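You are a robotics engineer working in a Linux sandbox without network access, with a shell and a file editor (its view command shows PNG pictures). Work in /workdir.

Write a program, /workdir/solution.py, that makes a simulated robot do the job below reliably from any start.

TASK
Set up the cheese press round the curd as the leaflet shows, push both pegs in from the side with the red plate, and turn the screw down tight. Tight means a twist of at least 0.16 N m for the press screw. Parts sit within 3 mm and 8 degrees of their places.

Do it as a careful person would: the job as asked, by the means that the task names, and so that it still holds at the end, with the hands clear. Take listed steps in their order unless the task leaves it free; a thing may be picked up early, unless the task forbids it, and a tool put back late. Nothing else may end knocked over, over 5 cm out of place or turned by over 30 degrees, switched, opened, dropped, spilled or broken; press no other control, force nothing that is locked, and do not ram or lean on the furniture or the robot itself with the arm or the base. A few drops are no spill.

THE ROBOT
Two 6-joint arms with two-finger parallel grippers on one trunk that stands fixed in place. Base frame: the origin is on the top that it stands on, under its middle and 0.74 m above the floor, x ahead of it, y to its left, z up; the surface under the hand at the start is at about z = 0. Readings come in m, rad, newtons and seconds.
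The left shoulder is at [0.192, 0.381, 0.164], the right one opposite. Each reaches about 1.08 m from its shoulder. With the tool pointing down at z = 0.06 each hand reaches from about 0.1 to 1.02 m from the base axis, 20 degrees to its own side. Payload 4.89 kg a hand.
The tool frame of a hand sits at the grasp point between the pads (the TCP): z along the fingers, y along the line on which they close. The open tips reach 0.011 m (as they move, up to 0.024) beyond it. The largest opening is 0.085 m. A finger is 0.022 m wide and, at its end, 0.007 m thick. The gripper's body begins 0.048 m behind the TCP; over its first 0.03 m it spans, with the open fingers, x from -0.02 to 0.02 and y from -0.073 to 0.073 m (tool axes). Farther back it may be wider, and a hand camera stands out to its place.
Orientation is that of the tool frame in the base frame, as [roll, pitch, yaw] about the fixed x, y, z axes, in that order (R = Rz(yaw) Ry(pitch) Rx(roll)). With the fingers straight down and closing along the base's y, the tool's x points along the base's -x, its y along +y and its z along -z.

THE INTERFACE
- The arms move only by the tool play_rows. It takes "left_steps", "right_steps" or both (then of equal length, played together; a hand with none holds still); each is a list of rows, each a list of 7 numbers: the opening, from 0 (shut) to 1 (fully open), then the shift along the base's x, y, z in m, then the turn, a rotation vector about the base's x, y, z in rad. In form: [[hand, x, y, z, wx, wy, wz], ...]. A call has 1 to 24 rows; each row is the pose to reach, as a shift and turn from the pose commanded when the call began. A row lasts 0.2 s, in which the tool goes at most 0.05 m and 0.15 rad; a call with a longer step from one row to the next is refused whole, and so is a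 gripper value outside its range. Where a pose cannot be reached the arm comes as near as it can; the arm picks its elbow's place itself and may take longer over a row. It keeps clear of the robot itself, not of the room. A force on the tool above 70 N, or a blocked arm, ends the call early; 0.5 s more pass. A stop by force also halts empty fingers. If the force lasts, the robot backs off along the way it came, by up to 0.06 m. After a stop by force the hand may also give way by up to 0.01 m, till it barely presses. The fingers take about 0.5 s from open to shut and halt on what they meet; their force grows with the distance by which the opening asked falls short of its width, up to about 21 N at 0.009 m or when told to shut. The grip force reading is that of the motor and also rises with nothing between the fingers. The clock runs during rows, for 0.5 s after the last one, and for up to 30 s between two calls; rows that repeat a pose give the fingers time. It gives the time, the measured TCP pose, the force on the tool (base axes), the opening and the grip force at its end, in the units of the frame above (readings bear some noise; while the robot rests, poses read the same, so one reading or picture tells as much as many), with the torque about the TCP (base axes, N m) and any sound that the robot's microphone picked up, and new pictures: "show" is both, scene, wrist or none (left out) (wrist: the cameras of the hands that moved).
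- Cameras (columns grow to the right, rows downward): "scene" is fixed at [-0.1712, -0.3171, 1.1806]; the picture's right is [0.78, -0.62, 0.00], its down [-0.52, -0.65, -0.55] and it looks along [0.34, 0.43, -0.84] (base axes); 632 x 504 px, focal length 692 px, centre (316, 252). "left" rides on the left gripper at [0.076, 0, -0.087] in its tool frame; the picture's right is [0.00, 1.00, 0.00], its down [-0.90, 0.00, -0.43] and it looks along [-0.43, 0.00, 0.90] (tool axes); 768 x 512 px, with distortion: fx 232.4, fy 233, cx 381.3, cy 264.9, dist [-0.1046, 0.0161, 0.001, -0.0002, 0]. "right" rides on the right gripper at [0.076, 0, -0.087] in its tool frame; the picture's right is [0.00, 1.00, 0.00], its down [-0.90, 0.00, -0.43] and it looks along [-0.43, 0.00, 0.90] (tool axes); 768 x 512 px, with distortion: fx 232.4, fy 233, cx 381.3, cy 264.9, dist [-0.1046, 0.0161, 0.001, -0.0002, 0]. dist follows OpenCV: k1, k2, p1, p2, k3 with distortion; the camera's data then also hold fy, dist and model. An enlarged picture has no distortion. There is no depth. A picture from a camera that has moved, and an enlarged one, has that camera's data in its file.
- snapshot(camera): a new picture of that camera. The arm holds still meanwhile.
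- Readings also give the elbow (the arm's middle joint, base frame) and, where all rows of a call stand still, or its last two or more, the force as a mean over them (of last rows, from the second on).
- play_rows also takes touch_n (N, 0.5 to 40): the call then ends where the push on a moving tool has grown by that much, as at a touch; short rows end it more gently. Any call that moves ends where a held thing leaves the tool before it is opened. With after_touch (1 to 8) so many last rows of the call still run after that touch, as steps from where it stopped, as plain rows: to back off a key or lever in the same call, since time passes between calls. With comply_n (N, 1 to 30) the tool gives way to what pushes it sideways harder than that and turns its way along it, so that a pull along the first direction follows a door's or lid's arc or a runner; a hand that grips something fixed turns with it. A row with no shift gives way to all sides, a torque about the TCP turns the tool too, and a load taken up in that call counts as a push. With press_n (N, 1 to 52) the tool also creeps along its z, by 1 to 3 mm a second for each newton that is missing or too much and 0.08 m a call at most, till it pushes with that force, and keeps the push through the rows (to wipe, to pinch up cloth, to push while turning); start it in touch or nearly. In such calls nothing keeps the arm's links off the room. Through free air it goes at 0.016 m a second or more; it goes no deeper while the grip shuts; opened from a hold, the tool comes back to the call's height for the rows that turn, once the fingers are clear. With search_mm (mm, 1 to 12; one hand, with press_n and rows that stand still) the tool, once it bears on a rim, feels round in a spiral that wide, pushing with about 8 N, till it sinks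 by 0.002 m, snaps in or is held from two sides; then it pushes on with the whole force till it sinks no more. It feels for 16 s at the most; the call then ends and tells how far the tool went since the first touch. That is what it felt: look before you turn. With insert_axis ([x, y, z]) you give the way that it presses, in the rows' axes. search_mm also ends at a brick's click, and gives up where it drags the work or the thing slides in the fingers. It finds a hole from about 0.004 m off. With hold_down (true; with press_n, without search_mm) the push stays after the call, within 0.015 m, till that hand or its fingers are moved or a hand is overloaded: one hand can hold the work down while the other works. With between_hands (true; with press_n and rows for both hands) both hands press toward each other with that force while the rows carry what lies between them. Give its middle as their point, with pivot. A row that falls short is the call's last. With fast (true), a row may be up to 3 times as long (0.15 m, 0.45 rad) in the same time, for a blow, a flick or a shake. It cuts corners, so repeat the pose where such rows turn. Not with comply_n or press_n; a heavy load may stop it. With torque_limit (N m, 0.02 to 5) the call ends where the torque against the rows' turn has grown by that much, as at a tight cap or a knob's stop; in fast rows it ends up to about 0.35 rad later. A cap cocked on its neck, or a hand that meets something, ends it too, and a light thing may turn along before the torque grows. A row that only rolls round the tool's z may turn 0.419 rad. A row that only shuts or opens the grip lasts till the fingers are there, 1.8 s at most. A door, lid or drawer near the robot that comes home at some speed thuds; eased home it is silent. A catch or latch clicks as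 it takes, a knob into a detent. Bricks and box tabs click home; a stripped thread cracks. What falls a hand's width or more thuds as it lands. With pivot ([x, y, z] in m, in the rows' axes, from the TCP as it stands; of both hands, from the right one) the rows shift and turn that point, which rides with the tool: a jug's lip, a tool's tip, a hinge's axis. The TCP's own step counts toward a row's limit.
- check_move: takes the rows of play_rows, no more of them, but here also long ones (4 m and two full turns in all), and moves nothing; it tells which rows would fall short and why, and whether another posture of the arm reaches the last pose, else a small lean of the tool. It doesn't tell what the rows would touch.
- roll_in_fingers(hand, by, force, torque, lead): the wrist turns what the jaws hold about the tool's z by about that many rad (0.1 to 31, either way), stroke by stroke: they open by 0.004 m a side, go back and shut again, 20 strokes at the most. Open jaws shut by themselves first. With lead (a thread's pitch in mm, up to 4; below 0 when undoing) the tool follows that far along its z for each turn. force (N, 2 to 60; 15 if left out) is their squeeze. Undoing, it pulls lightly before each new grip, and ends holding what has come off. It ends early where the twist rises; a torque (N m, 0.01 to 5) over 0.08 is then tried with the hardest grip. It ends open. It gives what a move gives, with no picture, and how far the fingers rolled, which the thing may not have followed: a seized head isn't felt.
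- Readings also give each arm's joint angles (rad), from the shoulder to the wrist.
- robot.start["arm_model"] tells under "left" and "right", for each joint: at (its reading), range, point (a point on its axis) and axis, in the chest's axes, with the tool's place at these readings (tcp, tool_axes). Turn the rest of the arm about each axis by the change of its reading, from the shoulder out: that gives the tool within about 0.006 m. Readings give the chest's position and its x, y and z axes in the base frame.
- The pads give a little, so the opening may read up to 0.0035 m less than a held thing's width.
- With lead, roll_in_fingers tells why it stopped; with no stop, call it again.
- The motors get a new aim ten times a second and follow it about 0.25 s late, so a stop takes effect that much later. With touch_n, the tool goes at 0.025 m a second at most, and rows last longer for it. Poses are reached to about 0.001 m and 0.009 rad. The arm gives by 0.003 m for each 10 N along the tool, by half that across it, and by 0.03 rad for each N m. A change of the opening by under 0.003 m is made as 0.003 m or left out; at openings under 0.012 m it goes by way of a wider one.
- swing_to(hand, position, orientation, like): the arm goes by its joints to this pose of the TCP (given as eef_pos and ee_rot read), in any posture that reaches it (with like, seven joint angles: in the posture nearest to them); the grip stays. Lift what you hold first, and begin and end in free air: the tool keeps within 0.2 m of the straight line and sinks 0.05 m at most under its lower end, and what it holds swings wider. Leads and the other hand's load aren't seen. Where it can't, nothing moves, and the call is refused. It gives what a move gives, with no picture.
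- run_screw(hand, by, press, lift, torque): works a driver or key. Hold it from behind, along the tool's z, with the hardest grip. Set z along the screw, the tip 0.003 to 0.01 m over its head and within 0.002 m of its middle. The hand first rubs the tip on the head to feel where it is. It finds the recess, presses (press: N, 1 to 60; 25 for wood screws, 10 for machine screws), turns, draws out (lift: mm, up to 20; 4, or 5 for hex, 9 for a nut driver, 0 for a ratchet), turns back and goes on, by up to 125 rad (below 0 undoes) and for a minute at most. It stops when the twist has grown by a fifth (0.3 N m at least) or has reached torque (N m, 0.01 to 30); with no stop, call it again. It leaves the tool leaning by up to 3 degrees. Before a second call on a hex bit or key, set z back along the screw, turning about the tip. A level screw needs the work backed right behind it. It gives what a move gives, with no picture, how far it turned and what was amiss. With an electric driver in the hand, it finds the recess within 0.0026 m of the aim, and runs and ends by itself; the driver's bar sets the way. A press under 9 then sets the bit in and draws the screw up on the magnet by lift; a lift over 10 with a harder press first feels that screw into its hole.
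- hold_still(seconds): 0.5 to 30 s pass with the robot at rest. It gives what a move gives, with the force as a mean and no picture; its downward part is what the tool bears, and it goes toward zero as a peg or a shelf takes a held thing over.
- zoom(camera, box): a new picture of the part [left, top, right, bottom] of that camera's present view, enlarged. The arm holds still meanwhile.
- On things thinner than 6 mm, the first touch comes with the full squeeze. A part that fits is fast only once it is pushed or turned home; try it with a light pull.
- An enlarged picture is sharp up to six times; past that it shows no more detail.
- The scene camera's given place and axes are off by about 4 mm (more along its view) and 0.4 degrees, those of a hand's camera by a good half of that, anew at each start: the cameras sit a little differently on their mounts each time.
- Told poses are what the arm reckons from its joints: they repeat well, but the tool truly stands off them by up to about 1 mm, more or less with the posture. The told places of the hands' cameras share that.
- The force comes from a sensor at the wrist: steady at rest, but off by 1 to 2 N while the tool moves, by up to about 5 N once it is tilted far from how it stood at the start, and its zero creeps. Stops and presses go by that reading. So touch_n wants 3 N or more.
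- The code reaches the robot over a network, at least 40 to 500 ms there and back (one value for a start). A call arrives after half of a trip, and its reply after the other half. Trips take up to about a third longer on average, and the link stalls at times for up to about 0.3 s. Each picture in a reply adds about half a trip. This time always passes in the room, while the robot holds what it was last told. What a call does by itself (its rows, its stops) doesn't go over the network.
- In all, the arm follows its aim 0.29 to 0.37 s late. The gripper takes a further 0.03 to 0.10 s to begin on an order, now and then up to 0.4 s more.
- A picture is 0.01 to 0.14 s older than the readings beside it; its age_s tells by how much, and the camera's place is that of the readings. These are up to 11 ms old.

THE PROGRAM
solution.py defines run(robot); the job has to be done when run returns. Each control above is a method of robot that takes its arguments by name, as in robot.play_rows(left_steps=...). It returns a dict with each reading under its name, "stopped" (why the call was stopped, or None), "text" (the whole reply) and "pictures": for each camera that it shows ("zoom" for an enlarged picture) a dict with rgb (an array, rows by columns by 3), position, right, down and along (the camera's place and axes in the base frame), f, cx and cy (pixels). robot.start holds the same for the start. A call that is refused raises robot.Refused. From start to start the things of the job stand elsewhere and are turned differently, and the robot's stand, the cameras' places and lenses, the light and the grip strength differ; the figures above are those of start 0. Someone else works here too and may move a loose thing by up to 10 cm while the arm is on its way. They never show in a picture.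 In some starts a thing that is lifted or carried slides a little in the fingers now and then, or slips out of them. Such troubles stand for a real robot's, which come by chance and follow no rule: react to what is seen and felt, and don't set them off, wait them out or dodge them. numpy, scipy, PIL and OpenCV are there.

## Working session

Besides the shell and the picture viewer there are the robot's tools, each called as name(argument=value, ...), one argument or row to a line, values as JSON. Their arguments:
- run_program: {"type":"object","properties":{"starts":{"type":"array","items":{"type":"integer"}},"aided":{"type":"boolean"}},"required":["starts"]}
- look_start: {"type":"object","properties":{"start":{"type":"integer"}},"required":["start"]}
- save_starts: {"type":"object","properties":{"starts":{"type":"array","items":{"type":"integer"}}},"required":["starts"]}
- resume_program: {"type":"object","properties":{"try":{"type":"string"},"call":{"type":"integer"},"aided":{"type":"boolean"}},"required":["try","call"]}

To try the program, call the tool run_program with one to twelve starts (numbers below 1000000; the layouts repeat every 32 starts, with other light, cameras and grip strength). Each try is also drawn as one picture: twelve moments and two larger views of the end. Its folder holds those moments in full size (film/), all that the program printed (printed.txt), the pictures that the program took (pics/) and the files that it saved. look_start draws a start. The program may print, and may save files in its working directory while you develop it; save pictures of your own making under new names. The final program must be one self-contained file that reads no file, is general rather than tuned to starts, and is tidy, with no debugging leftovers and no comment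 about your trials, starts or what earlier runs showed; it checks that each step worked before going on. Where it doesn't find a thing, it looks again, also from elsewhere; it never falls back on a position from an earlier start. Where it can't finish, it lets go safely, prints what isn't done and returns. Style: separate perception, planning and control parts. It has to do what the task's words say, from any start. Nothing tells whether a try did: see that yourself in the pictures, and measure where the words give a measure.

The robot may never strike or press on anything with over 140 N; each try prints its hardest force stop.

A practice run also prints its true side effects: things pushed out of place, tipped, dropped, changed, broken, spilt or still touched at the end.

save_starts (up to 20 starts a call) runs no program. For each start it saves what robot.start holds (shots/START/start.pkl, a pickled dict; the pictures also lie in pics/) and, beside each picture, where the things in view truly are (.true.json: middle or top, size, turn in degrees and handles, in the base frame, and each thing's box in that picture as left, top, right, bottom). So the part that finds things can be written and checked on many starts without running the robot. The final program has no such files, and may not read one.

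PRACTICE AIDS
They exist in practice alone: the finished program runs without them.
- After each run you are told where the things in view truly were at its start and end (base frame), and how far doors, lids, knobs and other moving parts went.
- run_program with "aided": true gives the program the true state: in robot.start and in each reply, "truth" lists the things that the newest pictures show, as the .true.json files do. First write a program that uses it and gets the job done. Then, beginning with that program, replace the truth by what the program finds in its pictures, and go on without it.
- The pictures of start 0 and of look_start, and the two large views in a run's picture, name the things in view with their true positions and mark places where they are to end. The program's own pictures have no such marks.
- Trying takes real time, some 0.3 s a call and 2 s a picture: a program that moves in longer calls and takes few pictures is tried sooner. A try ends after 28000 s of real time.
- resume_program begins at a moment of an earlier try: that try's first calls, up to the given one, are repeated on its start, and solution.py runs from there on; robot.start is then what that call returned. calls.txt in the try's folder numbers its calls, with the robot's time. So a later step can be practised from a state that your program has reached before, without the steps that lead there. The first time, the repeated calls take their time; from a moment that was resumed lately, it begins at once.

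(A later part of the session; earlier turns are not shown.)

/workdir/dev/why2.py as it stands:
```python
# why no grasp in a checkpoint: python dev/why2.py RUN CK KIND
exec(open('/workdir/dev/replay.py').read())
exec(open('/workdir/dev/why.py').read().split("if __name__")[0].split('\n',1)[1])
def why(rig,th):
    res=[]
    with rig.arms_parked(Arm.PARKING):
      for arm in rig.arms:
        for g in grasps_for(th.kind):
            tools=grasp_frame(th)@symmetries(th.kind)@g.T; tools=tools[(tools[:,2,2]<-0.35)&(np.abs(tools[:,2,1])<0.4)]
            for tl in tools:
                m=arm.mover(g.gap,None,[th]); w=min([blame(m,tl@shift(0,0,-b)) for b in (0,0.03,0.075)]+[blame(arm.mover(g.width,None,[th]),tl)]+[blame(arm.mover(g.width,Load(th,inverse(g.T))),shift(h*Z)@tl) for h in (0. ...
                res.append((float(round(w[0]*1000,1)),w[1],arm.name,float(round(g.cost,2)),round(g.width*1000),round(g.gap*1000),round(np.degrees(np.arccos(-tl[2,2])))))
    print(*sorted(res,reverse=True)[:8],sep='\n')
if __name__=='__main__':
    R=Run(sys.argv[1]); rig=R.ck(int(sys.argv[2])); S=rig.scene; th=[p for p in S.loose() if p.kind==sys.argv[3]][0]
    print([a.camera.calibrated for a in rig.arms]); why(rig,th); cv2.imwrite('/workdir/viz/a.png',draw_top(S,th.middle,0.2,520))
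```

View /workdir/viz/a.png

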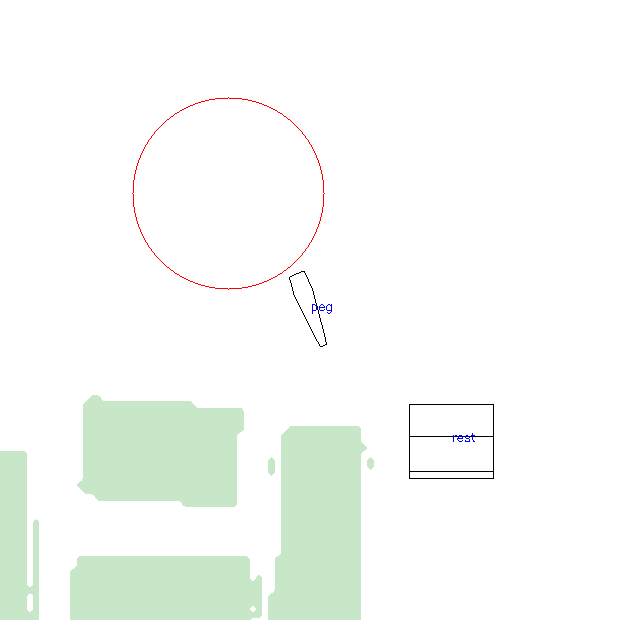

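```bash
cd /workdir && wc -l src/*.py && cat src/54_grasps.py && cat src/57_shoves.py
```

```text
    12 src/00_head.py
    87 src/10_geometry.py
   302 src/20_solids.py
   105 src/22_robot_shapes.py
   133 src/24_parts.py
   243 src/30_camera.py
   289 src/34_finder.py
   316 src/40_scene.py
    86 src/50_kinematics.py
   143 src/52_routes.py
    91 src/54_grasps.py
   128 src/55_places.py
   210 src/56_transfers.py
   136 src/57_shoves.py
   278 src/60_arm.py
   173 src/70_looking.py
   340 src/80_skills.py
   160 src/90_main.py
  3232 total
# ======================================================================================
# Planning: grasps
# ======================================================================================

Grasp = namedtuple("Grasp", "T width gap cost")
Grasp.__doc__ = "The tool's pose in the part's frame, the width held, the gap on the way in, and a penalty."


def pinch(tip, approach, closing, width, cost):
    """Grasps with the finger tips at a point, with more or less play; lengths in millimetres."""
    T = frame(MM * np.asarray(tip, float) - finger_reach(width * MM) * approach, approach, np.cross(closing, approach))
    gaps = {min((width + 2 * play) * MM, FULL_GAP): extra for play, extra in ((2, 1.5), (3.5, 0.5), (9, 0.0))}
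    return [Grasp(T, width * MM, gap, cost + extra) for gap, extra in gaps.items()]


def leaning(lowest, depth, width, tilts, closing=Y, up=Z, offset=0.0, cost=0.0):
    """Grasps across the line along `up`, leaning from it by the given degrees; the pads stay above `lowest`.

    A positive lean brings the camera's side of the hand down."""
    across, found = np.cross(closing, up), []
    for tilt in np.radians(tilts):
        approach = np.sin(tilt) * across - np.cos(tilt) * up
        tip = (offset + depth * np.sin(tilt)) * across + (lowest + 11 * abs(np.sin(tilt))) * up
        found += pinch(tip, approach, closing, width, cost + abs(tilt))
    return found


def through(height, depth, width, tilts, cost):
    """Grasps across a round part, at any lean from its axis, whose pads are centred on the axis at a height."""
    approaches = [np.sin(tilt) * X - np.cos(tilt) * Z for tilt in np.radians(tilts)]
    return [grasp for approach in approaches for grasp in pinch(height * Z + depth * approach, approach, Y, width, cost)]


def both_ways(grasps):
    return grasps + [grasp._replace(T=grasp.T @ turn(Z, np.pi)) for grasp in grasps]


def grasp_catalogue(kind):
    slight, wide = (0, -20, 20), (0, -20, 20, -45, 45, -65, 65)
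    if kind == "dish":
        wall, spot = unit([0, 7.6, 22]), np.array([0, 52.4, 11.5])
        return both_ways([grasp for t in np.radians([0, -15, 15, -30, 30]) for grasp in pinch(
            spot + 11 * abs(np.sin(t)) * wall, np.sin(t) * X - np.cos(t) * wall, np.cross(wall, X), 4.7, abs(t))])
    if kind == "drainer":
        return (leaning(10, 4, 75.5, (0,)) + leaning(8.5, 4, 75.5, (-7, 7), cost=0.2)
                + leaning(7, 5, 75.5, (-15, 15, -30, 30), cost=0.6))
    if kind == "post":
        return [grasp for closing, tenon, shank in ((Y, 20, 30), (X, 18, 28)) for grasp in
                leaning(153, 18, tenon, slight + (-40, 40), closing)
                + leaning(104, 9, shank, (-45, 45, -60, 60, -80, 80), closing, cost=0.3)
                + leaning(76, 9, shank, (-60, 60, -80, 80), closing, cost=0.6)]
    if kind == "beam":
        return [grasp for lowest, offset in itertools.product((4, 13), (0, -35, 35)) for grasp in
                leaning(lowest, 8, 36, slight + (-40, 40), offset=offset, cost=abs(offset) / 70 + (lowest - 4) / 20)
                ] + leaning(24.3, 0, 28, (0,), cost=3.0) + both_ways(
                    [grasp for offset in (-40, 40) for grasp in pinch([offset, 1, 11.75], -Y, Z, 23.5, 3.0)])
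    if kind == "peg":
        leans_and_holds = ((0, 57, -5), (-20, 54, -6.4), (-40, 52, -5.6), (20, 57, -5), (40, 55, -5))
        heads = [grasp for tilt, offset, low in leans_and_holds for grasp in leaning(low, 5, 15.6, (tilt,), X, Y, offset)]
        heads += [g._replace(T=tipped(roll, Z) @ g.T) for roll in (-7.5, 7.5) for tilt, offset in ((0, 57), (-30, 50.5))
                  for g in leaning(-3.8, 5, 15.6, (tilt,), X, Y, offset, cost=0.8)]
        heads += leaning(-2.4, 5, 15.6, (0,), X, Y, 55, cost=2.5)
        heads += [grasp for offset in (30, 19) for grasp in leaning(-2.5, 3, 7.6, (0, -25, 25, -45, 45), X, Y, offset, cost=2.0)]
        level = rests_of(kind)[1][:3, :3]
        ends = both_ways([g._replace(T=shift(PEG_LENGTH / 2 * Z) @ g.T) for offset in (0, -6.5, 6.5) for g in leaning(
            -5.2, 0, PEG_LENGTH / MM, (0,), level[1], level[2], offset, 3.0 + abs(offset) / 10)])
        return [g._replace(T=g.T @ turn(Z, np.pi)) for g in heads] + [g._replace(cost=g.cost + 0.8) for g in heads] + ends
    if kind == "screw":
        knobs = [grasp for tilt, cost in ((0, 0), (45, 0), (30, 0.3), (60, 0.2), (75, 0.4), (-75, 0.8))
                 for grasp in through(80, 8, 51.8, (tilt,), cost)]
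        return knobs + both_ways(through(46.5, 7, 11.8, (90,), 1.0) + through(33, 5, 11.8, (90,), 1.4)
                                 + through(43, 4, 11.8, (120, 135), 1.8) + pinch([-12, 0, 79.6], X, Z, 17, 2.0))
    if kind == "curd":
        return [grasp for tilt in (0, -6, 6, -12, 12, -30) for grasp in leaning(15.5, 4, 56, (tilt,), cost=abs(tilt) / 10)
                ] + through(19, 8, 56, (-45, 45), 3.0)
    if kind == "hoop":
        return leaning(24, 12, 66.8, wide)
    if kind == "follower":
        return leaning(13, 8, 22, wide) + both_ways(through(5, 9, 58.8, (85, 100, 160), 2.5))
    return leaning(5, 8, 39.6, wide) + through(11, 5, 39.6, (-135, 135), 2.0)


@lru_cache(None)
def grasps_for(kind):
    """The grasps in which nothing of the hand but its fingers touches the part, the plainest first."""
    def fits(grasp):
        spheres = hand_spheres(round(grasp.width / MM))
        spheres = spheres[spheres[:, 4] > 2 * MM]
        return (BODIES[kind].depth(apply(grasp.T, spheres[:, :3])) > spheres[:, 3] + 1.5 * MM).all()

    return sorted(filter(fits, grasp_catalogue(kind)), key=lambda grasp: grasp.cost)
# ======================================================================================
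# Planning: getting a part out of a corner where it can't be gripped
# ======================================================================================

# How far the finger tips stay over the floor, and how far short of the part they come down.
SKIM, RUN_UP = 2 * MM, 8.5 * MM

# How much it tells against a shove of a long thing that it goes sideways; round ones roll off the fingers.
VEERING = {"peg": 1.0, "screw": 0.3, "post": 0.15, "beam": 0.15}

Shove = namedtuple("Shove", "arm tool parking thing start way")


def gap_between(thing, other):
    return other.body.depth(apply(inverse(other.T) @ thing.T, skin_of(thing.kind)[0][::5])).min()


def lengthwise(scene, thing):
    """The level direction in which a thing slides most surely: along a wall that it lies at, or else along itself."""
    length = unit(thing.T[:3, 0 if thing.kind == "beam" else 2] * [1, 1, 0] + 1e-6 * X)
    walls = [unit(axis * [1, 1, 0]) for other in scene.known([thing]) if other.kind in FOLDS and gap_between(thing, other) < 0.012
             for axis in other.T[:3, :3].T if abs(axis @ length) > 0.9]
    return max(walls, key=lambda wall: abs(wall @ length), default=length)


def shoves_for(scene, thing):
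    """Level shifts that would bring a thing out into the open, the best first; at most two in each direction."""
    points = apply(thing.T, skin_of(thing.kind)[0][::5])
    under = np.append(thing.middle[:2], lowest_point(thing.kind, thing.T) - 4 * MM)

    def room(shifts):
        moved = points + np.array(shifts)[:, None]
        edges = np.minimum(moved[..., 0] + 0.03, scene.left_edge - 0.02 - moved[..., 1])
        return np.min([scene.distance(moved, 0.06, [thing]), edges] + [capsule.depth(moved) for capsule in scene.stand], 0)

    def merit(way):
        return np.minimum(room([way + high * Z for high in (0, 0.06, 0.12)]), 0.06).mean() - 0.03 * np.linalg.norm(way)

    def open_to(way):
        shifts = np.linspace(0 * X, way, 16)
        borne = under[2] < 0.01 or scene.distance(under + shifts[1:], 0.01, [thing]).max() < 4 * MM
        return borne and room(shifts).min() > least and merit(way) > at_present

    along, ways = lengthwise(scene, thing), []
    least, at_present = min(room([0 * X]).min(), 0) - 2 * MM, merit(0 * X)
    for heading in np.radians(np.arange(0, 360, 7.5)):
        lengths = (far * apply(turn(Z, heading), along) for far in (0.015, 0.03, 0.05, 0.075, 0.11, 0.16, 0.22))
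        found = sorted(filter(open_to, lengths), key=merit)
        ways += found[-1:] + [way for way in found if np.linalg.norm(way) < 0.7 * np.linalg.norm(found[-1])][-1:]
    return sorted(ways, key=lambda way: VEERING.get(thing.kind, 0) * np.linalg.norm(np.cross(way, along)) - merit(way))


def free_run(tools, ahead, points):
    """For each pose and point: how far the shut finger tips go till they squarely meet it, if they ever do."""
    half = np.array([0.011, 0.0073, 0.019])
    local = (points - tools[:, None, :3, 3]) @ tools[:, :3, :3] - (finger_reach(0) - half[2]) * Z
    heading = (ahead @ tools[:, :3, :3])[:, None] + 1e-9
    abreast, span = local / heading, (half - 1.5 * MM) / np.abs(heading)
    enter, leave = (abreast - span).max(2), (abreast + span).min(2)
    return np.where(enter < leave, enter, np.inf)


def hand_fits(scene, tools, ignore=()):
    """Which of the poses leave room for the shut hand, wherever the arm may be; the finger tips are tried first."""
    fits, spheres = np.ones(len(tools), bool), hand_spheres(0)
    for group in (spheres[:16], spheres[-6:], spheres[16:-6]):
        centres = group[:, :3] @ tools[fits, :3, :3].transpose(0, 2, 1) + tools[fits, None, :3, 3]
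        needed = group[:, 3] + group[:, 4]
        fits[fits] = (np.minimum(scene.distance(centres, needed, ignore), centres[..., 2]) >= needed).all(1)
    return fits


def shoving_poses(scene, thing, way, centred):
    """Poses from which the shut finger tips could push a thing along a way, with a cost for meeting it off its rear end.

    `centred` chooses those that meet the very middle of that end, or the others."""
    ahead, aside = unit(way), unit(np.cross(Z, way))
    points = apply(thing.T, skin_of(thing.kind)[0])
    rear, floor = points[points @ ahead < (points @ ahead).min() + 4 * MM].mean(0), points[:, 2].min() + SKIM
    rear[2] = np.clip(rear[2], floor + 2.5 * MM, floor + 0.015)
    tips, tools = list(itertools.product((-0.011, 0.011), (-0.0073, 0.0073), [finger_reach(0)])), []
    for yaw, lean, sway in itertools.product((0, 90, 180, 270), (0, -20, -40, 15), (0, -8, 8, -18, 18, -28, 28, -40, 40)):
        R = tipped(sway, ahead) @ tipped(lean, aside) @ frame((0, 0, 0), -Z, ahead) @ tipped(yaw, Z)
        corners = apply(R, tips)
        origin = np.append(rear[:2] - corners[:, :2].mean(0), floor - corners[:, 2].min())
        tools += [shift(origin + offset * MM * aside) @ R for offset in range(-12, 13, 2)]
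    tools = np.array(tools)
    met = np.isfinite(free_run(tools, ahead, rear + np.array([0, -2, 2, -4, 4, -6, 6])[:, None] * MM * aside))
    tools, costs = tools[met[:, 0] == centred], 0.8 * np.sum(~met[met[:, 0] == centred], 1)
    run = free_run(tools, ahead, points).min(1)
    live = np.isfinite(run)
    tools[live, :3, 3] += (run[live, None] - RUN_UP) * ahead
    for part in (0, 1, 0.5):
        live[live] = hand_fits(scene, shift(part * way) @ tools[live], [thing] if part else [])
    best = np.flatnonzero(live)[np.argsort(costs[live], kind="stable")[:250]]
    return tools[best], costs[best]


def best_shove(arm, thing, way, tools, costs):
    """The cost of the best of the poses from which to push a thing along a way, and that pose."""
    beside, backing = arm.mover(0, None, [thing]), np.linspace(0, STANDOFF, 6)
    cost, best = best_tool(arm, tools, [(arm.mover(0, None), slide(tools, -tools[:, :3, 2], backing), 0),
                                        (beside, slide(tools, way, np.linspace(1, 0, 12)), 0),
                                        (beside, slide(shift(way) @ tools, -tools[:, :3, 2], backing), 0)], costs=costs)
    return cost, tools[best]


def plan_shove(rig, thing, tried):
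    """A shove of a cornered thing, or None. It differs from those `tried` in vain, and if it can be, frees the thing at once."""
    fallback, ways = None, shoves_for(rig.scene, thing) if np.ptp(thing.corners[:, 2]) < 0.1 else []
    for centred, way in itertools.product((True, False), ways):
        if any(np.linalg.norm(shove.start - thing.middle) < 5 * MM and angle_between(shove.way, way) < 0.3 for shove in tried):
            continue
        tools, costs = shoving_poses(rig.scene, thing, way, centred)
        chosen = len(tools) and best_hand(rig, lambda arm: best_shove(arm, thing, way, tools, costs))
        if chosen:
            with imagined(thing, shift(way - RUN_UP * unit(way)) @ thing.T), rig.arms_parked(Arm.PARKING):
                frees = can_pick(rig.ready_arms, thing)
            shove = Shove(*chosen, thing, thing.middle, way)
            if frees:
                return shove
            fallback = fallback or shove
    return fallback


def plan_elbow_room(rig, thing, failed):
    """A transfer that takes the nearest loose neighbour away from a cornered thing, or None."""
    def gap_to(part):
        return gap_between(part, thing)

    def taken_away(part):
        return plan_staging(rig.ready_arms, rig.scene, part, lambda: 0.0 if gap_to(part) > 0.11 else np.inf, failed)

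    neighbours = [part for part in rig.scene.loose() if part is not thing and gap_to(part) < 0.09]
    with rig.arms_parked(Arm.PARKING):
        return next(filter(None, map(taken_away, sorted(neighbours, key=gap_to))), None)
```

```bash
cd /workdir && cat src/56_transfers.py && cat /tmp/w210.py
```

```text
# ======================================================================================
# Planning: which hand takes which part, and how
# ======================================================================================

STANDOFF, LIFT, HOVER = 0.075, 0.06, 0.02
STROKE = 5 * np.pi / 3

# The cost put on going on from a state that is a step forward, though no single transfer leads from it into the press.
UNPLANNED = 15.0

Transfer = namedtuple("Transfer", "cost arm thing grasp tool place parking")


def slide(poses, directions, distances):
    """For each pose, the poses shifted along its direction by the distances."""
    moved = np.repeat(poses[:, None], len(distances), 1)
    moved[..., :3, 3] += np.asarray(distances)[:, None] * np.reshape(directions, (-1, 1, 3))
    return moved


def best_tool(arm, tools, checks, leeway=0.0, costs=0.0):
    """The cost and index of the best of the tool poses; each check is a mover and the lines it must pass."""
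    room = np.where(tools[:, 2, 2] < 0.1, 1.0, -1.0)
    for mover, lines, credit in checks:
        live = room >= 0
        if live.any():
            found = mover.room_on(lines[live], leeway)
            room[live] = np.minimum(room[live], np.where(found < 0, found, found + credit))
    q = arm.kinematics.solve(tools)
    strain = (0.03 * np.abs(q[:, 5]) + 2 * np.maximum(np.abs(q[:, 5]) - 2.6, 0) + np.maximum(0.7 - q[:, 2], 0)
              + 0.5 * np.minimum(np.abs(q[:, 5] - arm.joints[5]), 0.3))
    crowding = 1.5 * (1 - np.clip(room / 0.012, 0, 1)) ** 2 + (1.5 + len(arm.missed)) * np.maximum(1 - room / SCANT, 0)
    strain += sum(2.5 * (np.linalg.norm((tools - missed) * [0.1, 0.1, 0.1, 1], axis=(1, 2)) < 0.015) for missed in arm.missed)
    cost = np.where(room < 0, np.inf, costs + crowding + strain + 0.8 * (1 + tools[:, 2, 2]) + 0.5 * np.abs(tools[:, 2, 1]))
    return cost.min(), int(np.argmin(cost))


def grasp_frame(thing):
    """A thing's pose, less the roll of a round thing that lies on its side."""
    T = thing.T
    return frame(T[:3, 3], T[:3, 2], Z) if thing.kind not in FOLDS and abs(T[2, 2]) < 0.9 else T


def best_pick(arm, thing, grasp):
    """The cost of the best way for an arm to take a thing with a grasp, and the tool's pose for it."""
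    tools = grasp_frame(thing) @ symmetries(thing.kind) @ grasp.T
    tools = tools[(tools[:, 2, 2] < -0.35) & (np.abs(tools[:, 2, 1]) < 0.4)]
    if not len(tools):
        return np.inf, None
    cost, best = best_tool(arm, tools, [
        (arm.mover(grasp.gap, None, [thing]), slide(tools, -tools[:, :3, 2], np.linspace(0, STANDOFF, 7)), 0),
        (arm.mover(grasp.width, None, [thing]), tools[:, None], 0),
        (arm.mover(grasp.width, Load(thing, inverse(grasp.T))), slide(tools, Z, np.linspace(LIFT, 0.025, 4)), 0.004)])
    return cost, tools[best]


def released_gap(kind, width):
    return min(width + 2 * FITS[kind].play * MM, FULL_GAP)


def best_place(arm, load, width, place):
    """The cost of the best way to bring a load to its place, and the place with the part turned to suit.

    A load that is already in the hand never sits quite as planned, and so gets some leeway."""
    turns = symmetries(load.thing.kind)
    tools = place.T @ turns @ inverse(load.T)
    opened = arm.mover(released_gap(load.thing.kind, width), None, [load.thing])
    cost, best = best_tool(arm, tools, [
        (opened, slide(tools, -tools[:, :3, 2], np.linspace(0, STANDOFF, 6)), 0),
        (arm.mover(width, None, [load.thing]), slide(tools, -place.way, np.linspace(0, place.entry, 5)), 0),
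        (arm.mover(width, load), slide(tools, -place.way, [place.entry + HOVER]), 0.004)], 2.5 * MM * (load is arm.load))
    return cost, place._replace(T=place.T @ turns[best])


def plan_transfer(arms, things, places, failed=()):
    """The best way of taking one of the things to one of the places, or None; `failed` ones cost more."""
    best = None
    for grasp in grasps_for(things[0].kind):
        if best and grasp.cost > best.cost - 0.6:
            break
        for arm, thing in itertools.product(arms, things):
            cost, tool = best_pick(arm, thing, grasp)
            cost += grasp.cost + sum(0.4 + 0.8 * (t.grasp.T is grasp.T) + 0.8 * np.allclose(t.parking, arm.other.planned_parking)
                                     for t in failed if t.arm is arm and t.thing is thing)
            for place in places:
                if cost < (best.cost if best else np.inf):
                    far = distance(tool, place.T) + np.linalg.norm(place.T[:2, 3] - arm.kinematics.base[:2])
                    total = cost + 0.3 * far + best_place(arm, Load(thing, inverse(grasp.T)), grasp.width, place)[0]
                    if total < (best.cost if best else np.inf):
                        best = Transfer(total, arm, thing, grasp, tool, place, arm.other.planned_parking)
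    return best


@contextmanager
def imagined(thing, T):
    """Within this, a thing is taken to be somewhere else, or nowhere."""
    true, thing.T = thing.T, T
    try:
        yield
    finally:
        thing.T = true


def uprightness(thing):
    return abs(thing.T[2, 2]) if thing.kind in REVERSIBLE else thing.T[2, 2]


def can_pick(arms, thing):
    return any(np.isfinite(best_pick(arm, thing, grasp)[0]) for grasp in grasps_for(thing.kind) for arm in arms)


def plan_staging(arms, scene, thing, sequel, failed):
    """A transfer of a thing to a spot on the table, or None. Its cost includes `sequel()`, that of going on from there."""
    if can_pick(arms, thing):
        for spot in table_places(scene, thing, (thing.middle + scene.base.middle) / 2):
            transfer = plan_transfer(arms, [thing], [spot], failed)
            if transfer:
                with imagined(thing, spot.T):
                    cost = transfer.cost + sequel()
                if np.isfinite(cost):
                    return transfer._replace(cost=cost)
    return None


def plan_step(rig, kind, failed):
    """The next transfer towards fitting a part of this kind: into the press, to a handier spot, or of what is in its way."""
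    scene, arms = rig.scene, rig.ready_arms
    loose = scene.loose()
    things, places = [part for part in loose if part.kind == kind], open_places(scene, kind)

    def direct():
        return plan_transfer(arms, things, places, failed)

    def direct_cost():
        transfer = direct()
        return transfer.cost if transfer else np.inf

    def staged():
        def restaged(thing):
            def outlook():
                return min(direct_cost(), UNPLANNED if uprightness(thing) > righted else np.inf)

            righted = uprightness(thing) + 0.25
            return plan_staging(arms, scene, thing, outlook, failed)

        return next(filter(None, map(restaged, things)), None)

    def cleared():
        def outlook():
            return min(direct_cost(), UNPLANNED) if any(can_pick(arms, thing) for thing in things) else np.inf

        def gap_to(blocker):
            return min(np.linalg.norm(blocker.middle - thing.middle) for thing in things + [scene.base])

        as_it_is = outlook()
        for blocker in sorted((part for part in loose if part not in things), key=gap_to)[:5]:
            with imagined(blocker, None):
                blocks = outlook() < as_it_is - 2
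            transfer = blocks and plan_staging(arms, scene, blocker, outlook, failed)
            if transfer:
                return transfer
        return None

    options = []
    for extra, least, plan in ((0.0, 1.0, direct), (1.5, 3.0, staged), (2.5, 5.0, cleared)):
        for further, pans in ((0.0, Arm.PARKING), (2.5, Arm.PARKING_FAR_OUT)):
            if things and all(cost > extra + further + least for cost, _ in options):
                with rig.arms_parked(pans):
                    transfer = plan()
                options += [(transfer.cost + extra + further, transfer)] if transfer else []
    return min(options, key=lambda option: option[0])[1] if options else None


def best_hand(rig, plan):
    """The arm for which `plan(arm)`, a cost and a tool pose, comes out best, with that pose and the other arm's parking."""
    for pans in (Arm.PARKING, Arm.PARKING_FAR_OUT):
        with rig.arms_parked(pans):
            options = [(*plan(arm), arm, arm.other.planned_parking) for arm in rig.ready_arms]
        cost, tool, arm, parking = min(options, key=lambda option: option[0] + 0.5 * distance(option[1], option[2].tool))
        if np.isfinite(cost):
            return arm, tool, parking
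    return None


def best_push(arm, peg, way):
    """The cost of the best pose in which the shut finger tips meet the head of a peg that is home, and that pose."""
    head = apply(place_of(arm.rig.scene, "peg", peg.side).T, PEG_LENGTH * Z) - 2 * MM * Z
    tools = []
    for tilt, side in itertools.product(np.radians([15, 35, 0, 55]), (1, -1)):
        R = frame((0, 0, 0), np.sin(tilt) * way - np.cos(tilt) * Z, -side * way)
        tools.append(shift(head - apply(R, [-side * 0.011, 0, finger_reach(0)])) @ R)
    tools, mover = np.array(tools), arm.mover(0, None, [peg])
    behind = shift(-(FITS["peg"].slack + 6) * MM * way) @ tools
    cost, best = best_tool(arm, tools, [(mover, slide(tools, -way, np.linspace(0, 0.03, 4)), 0),
                                        (mover, slide(behind, -tools[:, :3, 2], np.linspace(0, STANDOFF, 5)), 0)])
    return cost, tools[best]


def knob_pose(screw, orientation):
    """The tool's pose, turned as given, in which the pads lie beside the screw's knob."""
    return pose(orientation[:3, :3], apply(screw.T, (SCREW_KNOB + 0.009) * Z))


def best_knob_grip(arm, screw, gap):
    """The cost of turning the screw's knob from above with this arm, and the tool's pose at the start of a stroke."""
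    tools = knob_pose(screw, TOOL_DOWN) @ symmetries("screw")
    roll = np.nan_to_num(arm.kinematics.solve(tools)[:, 5] * arm.kinematics.mirror[1], nan=np.pi)
    room = arm.mover(gap, None, [screw]).room_on(slide(tools, Z, np.linspace(-0.01, STANDOFF, 6)))
    free = np.sum((room >= 0) & (np.abs(roll) < STROKE / 2 + 0.14)) > 20
    return 0.0 if free else np.inf, tools[np.argmin(np.abs(roll + STROKE / 2))]
exec(open('/workdir/dev/why2.py').read().split("if __name__=='__main__':\n    R=Run(sys.argv[1])")[0])
R=Run('065_start210'); rig=R.ck(int(sys.argv[1])); S=rig.scene; th=[p for p in S.loose() if p.kind=='peg'][0]
print(th.middle, th.T[:3,2], [a.kinematics.base for a in rig.arms])
def blame2(m,T):
    q=m.kinematics.solve(T[None])
    if np.isnan(q).any(): return -1,'ik',0
    c,r,mg=m.spheres(q); need=r+mg; out=[]
    for i,cap in enumerate(S.stand+m.others):
        d=cap.depth(c[0])-need; d[:(0 if cap in m.others else 20)]=9; k=np.argmin(d); out.append((d[k]-cap.berth,f'cap{i}#{k-45}'))
    d=S.distance(c,need+0.03,m.ignore)[0]-need; k=np.argmin(d); out.append((d[k],f'scene#{k-45}'))
    d=8*(c[0,:,2]-need); k=np.argmin(d); out.append((d[k],f'floor#{k-45}'))
    return m.room(q,8)[0],min(out)[1],min(out)[0]
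for pans in (Arm.PARKING,Arm.PARKING_FAR_OUT):
  with rig.arms_parked(pans):
    for arm in rig.arms:
        res=[]
        for g in grasps_for('peg'):
            tools=grasp_frame(th)@symmetries(th.kind)@g.T; tools=tools[(tools[:,2,2]<-0.35)&(np.abs(tools[:,2,1])<0.4)]
            for tl in tools:
                m=arm.mover(g.gap,None,[th]); w=min([blame2(m,tl@shift(0,0,-b)) for b in (0,0.03,0.075)])
                if w[0]>-0.02: res.append((round(w[0]*1000,1),w[1],round(w[2]*1000,1),float(round(g.cost,2)),round(g.width*1000),round(g.gap*1000),np.round(tl[:3,2],2).tolist(),np.round(tl[:3,0],1).tolist()))
        print(arm.name,np.round(arm.other.planned_parking,2)); print(*[str(r).replace('np.float64','') for r in sorted(res,reverse=True)[:10]],sep='\n')
cv2.imwrite('/workdir/viz/a.png',draw_top(S,th.middle,0.25,620))
```

```bash
cd /workdir && cat src/90_main.py
```

```text
# ======================================================================================
# The job
# ======================================================================================

# Errors that perception or planning may run into in a state of the table that they were not made for.
UNFORESEEN = (ArithmeticError, AttributeError, LookupError, StopIteration, TypeError, ValueError, cv2.error)


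class Job:
    """Works through the leaflet, always doing what the state of the press calls for next."""

    # The setbacks put up with for each part; a pose that the robot would not take counts for a third.
    PATIENCE = 10

    def __init__(self, rig):
        self.rig, self.scene = rig, rig.scene
        self.transfer, self.failed, self.shoves, self.doubtful = None, [], [], []
        self.setbacks, self.slips, self.pushes, self.calibrations = Counter(), Counter(), Counter(), Counter()
        self.explored = self.tight = False

    def remaining(self):
        """What is still to be done, in words."""
        todo = [f"the {part.kind} is not fitted" for part in self.scene.parts[1:] if not part.fitted]
        todo += ["a peg is not pushed home" for _ in self.loose_pegs(2.2 * MM)]
        return todo if self.tight else todo + ["the screw is not tight"]

    def loose_pegs(self, gap):
        return [peg for peg in self.scene.of_kind("peg")
                if peg.fitted and all(supports_of(self.scene, "peg", peg.side)) and peg_gap(self.scene, peg) > gap]

    def carry_out(self):
        while self.remaining() or self.doubtful:
            try:
                self.recover()
                self.step()
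            except Trouble as trouble:
                self.note(trouble)
            except UNFORESEEN as error:
                where = self.scene.base.middle if self.explored else None
                self.note(Trouble(f"a step could not be worked out: {error!r}", where))

    def count_setback(self, reason, weight=1.0):
        kind = next_kind(self.scene)
        self.setbacks[kind] += weight
        if self.setbacks[kind] > self.PATIENCE * max(KIT.count(kind), 1):
            raise Unfinished(reason)

    def note(self, trouble):
        """Books a trouble. A slip comes by chance, so it tells against a transfer only when it keeps happening."""
        print(f"trouble: {trouble}")
        self.count_setback(str(trouble), 1 / 3 if isinstance(trouble, OutOfReach) else 1)
        if self.transfer:
            self.slips[self.transfer.thing] += isinstance(trouble, Slipped)
            if self.slips[self.transfer.thing] > 2 or not isinstance(trouble, Slipped):
                self.failed.append(self.transfer)
        if trouble.where is not None and self.explored:
            self.doubtful.append(trouble.where)

    def recover(self):
        """After a trouble: frees the hands, then looks again where there is doubt."""
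        transfer, self.transfer = self.transfer, None
        worth_a_retry = transfer and transfer.place.side is not None and sum(t is transfer for t in self.failed) < 2
        for arm in self.rig.arms:
            if transfer or self.doubtful:
                arm.withdraw()
            if arm.load and worth_a_retry and not self.doubtful:
                self.transfer = transfer
                measure_load(arm, [arm.look_at_load()])
                deliver(arm, place_of(self.scene, transfer.thing.kind, transfer.place.side))
                self.transfer = None
            elif arm.load:
                self.doubtful.append(set_aside(arm))
        while self.doubtful:
            look_again(self.rig, self.doubtful.pop())

    def step(self):
        """Does the next thing: a peg that stands out comes before further parts, and tightening comes last."""
        scene, kind = self.scene, next_kind(self.scene)
        scene.brush = 0.0
        pegs = [peg for peg in self.loose_pegs(1.6 * MM if self.tight else 1.2 * MM) if self.pushes[peg] < 5]
        if any(seat(scene, part) for part in scene.loose() if part.kind == kind):
            return
        if not self.explored:
            explore(self.rig)
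            self.explored = True
        elif pegs:
            self.pushes[pegs[0]] += 1
            self.tight &= peg_gap(scene, pegs[0]) < 0.008
            push_home(self.rig, pegs[0])
        elif kind:
            self.fetch(kind)
        elif not self.tight:
            tighten(self.rig)
            self.tight = True
            self.doubtful.append(scene.fitted("beam").middle)
        elif self.remaining():
            raise Unfinished("a peg would not go in further")

    def fetch(self, kind):
        """Makes one transfer towards fitting a part of this kind."""
        for arm in self.rig.arms:
            if not arm.camera.calibrated and self.calibrations[arm] < 2 and arm.can_face(self.scene.base.middle):
                self.calibrations[arm] += 1
                calibrate(arm)
        if not any(part.kind == kind for part in self.scene.loose()):
            search_table(self.rig, [])
        parts = [part for part in self.scene.loose() if part.kind == kind]
        if not parts:
            raise Unfinished(f"the {kind} was not found")
        self.transfer = transfer = self.plan(kind) or self.plan(kind, 5 * MM) or self.uncorner(parts)
        if transfer.place.side is None:
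            self.count_setback(f"moving things about did not help with the {kind}")
        transfer.arm.other.park(transfer.parking)
        take(transfer.arm, transfer.thing, transfer.grasp, transfer.tool)
        deliver(transfer.arm, transfer.place)
        if kind == "peg" and transfer.thing.fitted:
            check_peg(transfer.arm, transfer.thing)
        if kind == "screw" and transfer.thing.fitted:
            self.doubtful.append(self.scene.fitted("beam").middle)
        self.transfer = None

    def plan(self, kind, trim=0.0, brush=0.0):
        self.scene.trim, self.scene.brush = trim, brush
        return plan_step(self.rig, kind, self.failed)

    def uncorner(self, parts):
        """For parts that can't be taken where they lie: shoves one, or gives a transfer that makes room or just gets by."""
        for part in parts:
            shove = plan_shove(self.rig, part, self.shoves)
            if shove:
                self.shoves.append(shove)
                shove_clear(shove)
                raise Trouble(f"the {part.kind} had to be pushed out of a corner", (shove.start + part.middle) / 2)
        transfers = (plan_elbow_room(self.rig, part, self.failed) for part in parts)
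        transfer = next(filter(None, transfers), None) or self.plan(parts[0].kind, 5 * MM, 2 * MM)
        if not transfer:
            where, parts[0].T = parts[0].middle, None
            raise Trouble(f"no way was found to take the {parts[0].kind} where it lay", where)
        return transfer

    def leave(self):
        """Puts down whatever is still held and takes both hands clear."""
        for arm in self.rig.arms:
            with suppress(Trouble, *UNFORESEEN):
                arm.withdraw()
                if arm.load:
                    set_aside(arm)
        for arm in self.rig.arms:
            with suppress(Trouble, *UNFORESEEN):
                arm.park()


def run(robot):
    job = Job(Rig(robot))
    try:
        job.carry_out()
    except (Trouble, Unfinished) as reason:
        print(f"giving up: {reason}")
    job.leave()
    print("not done: " + "; ".join(job.remaining()) if job.remaining() else "the press is set up, pegged and tight")
```

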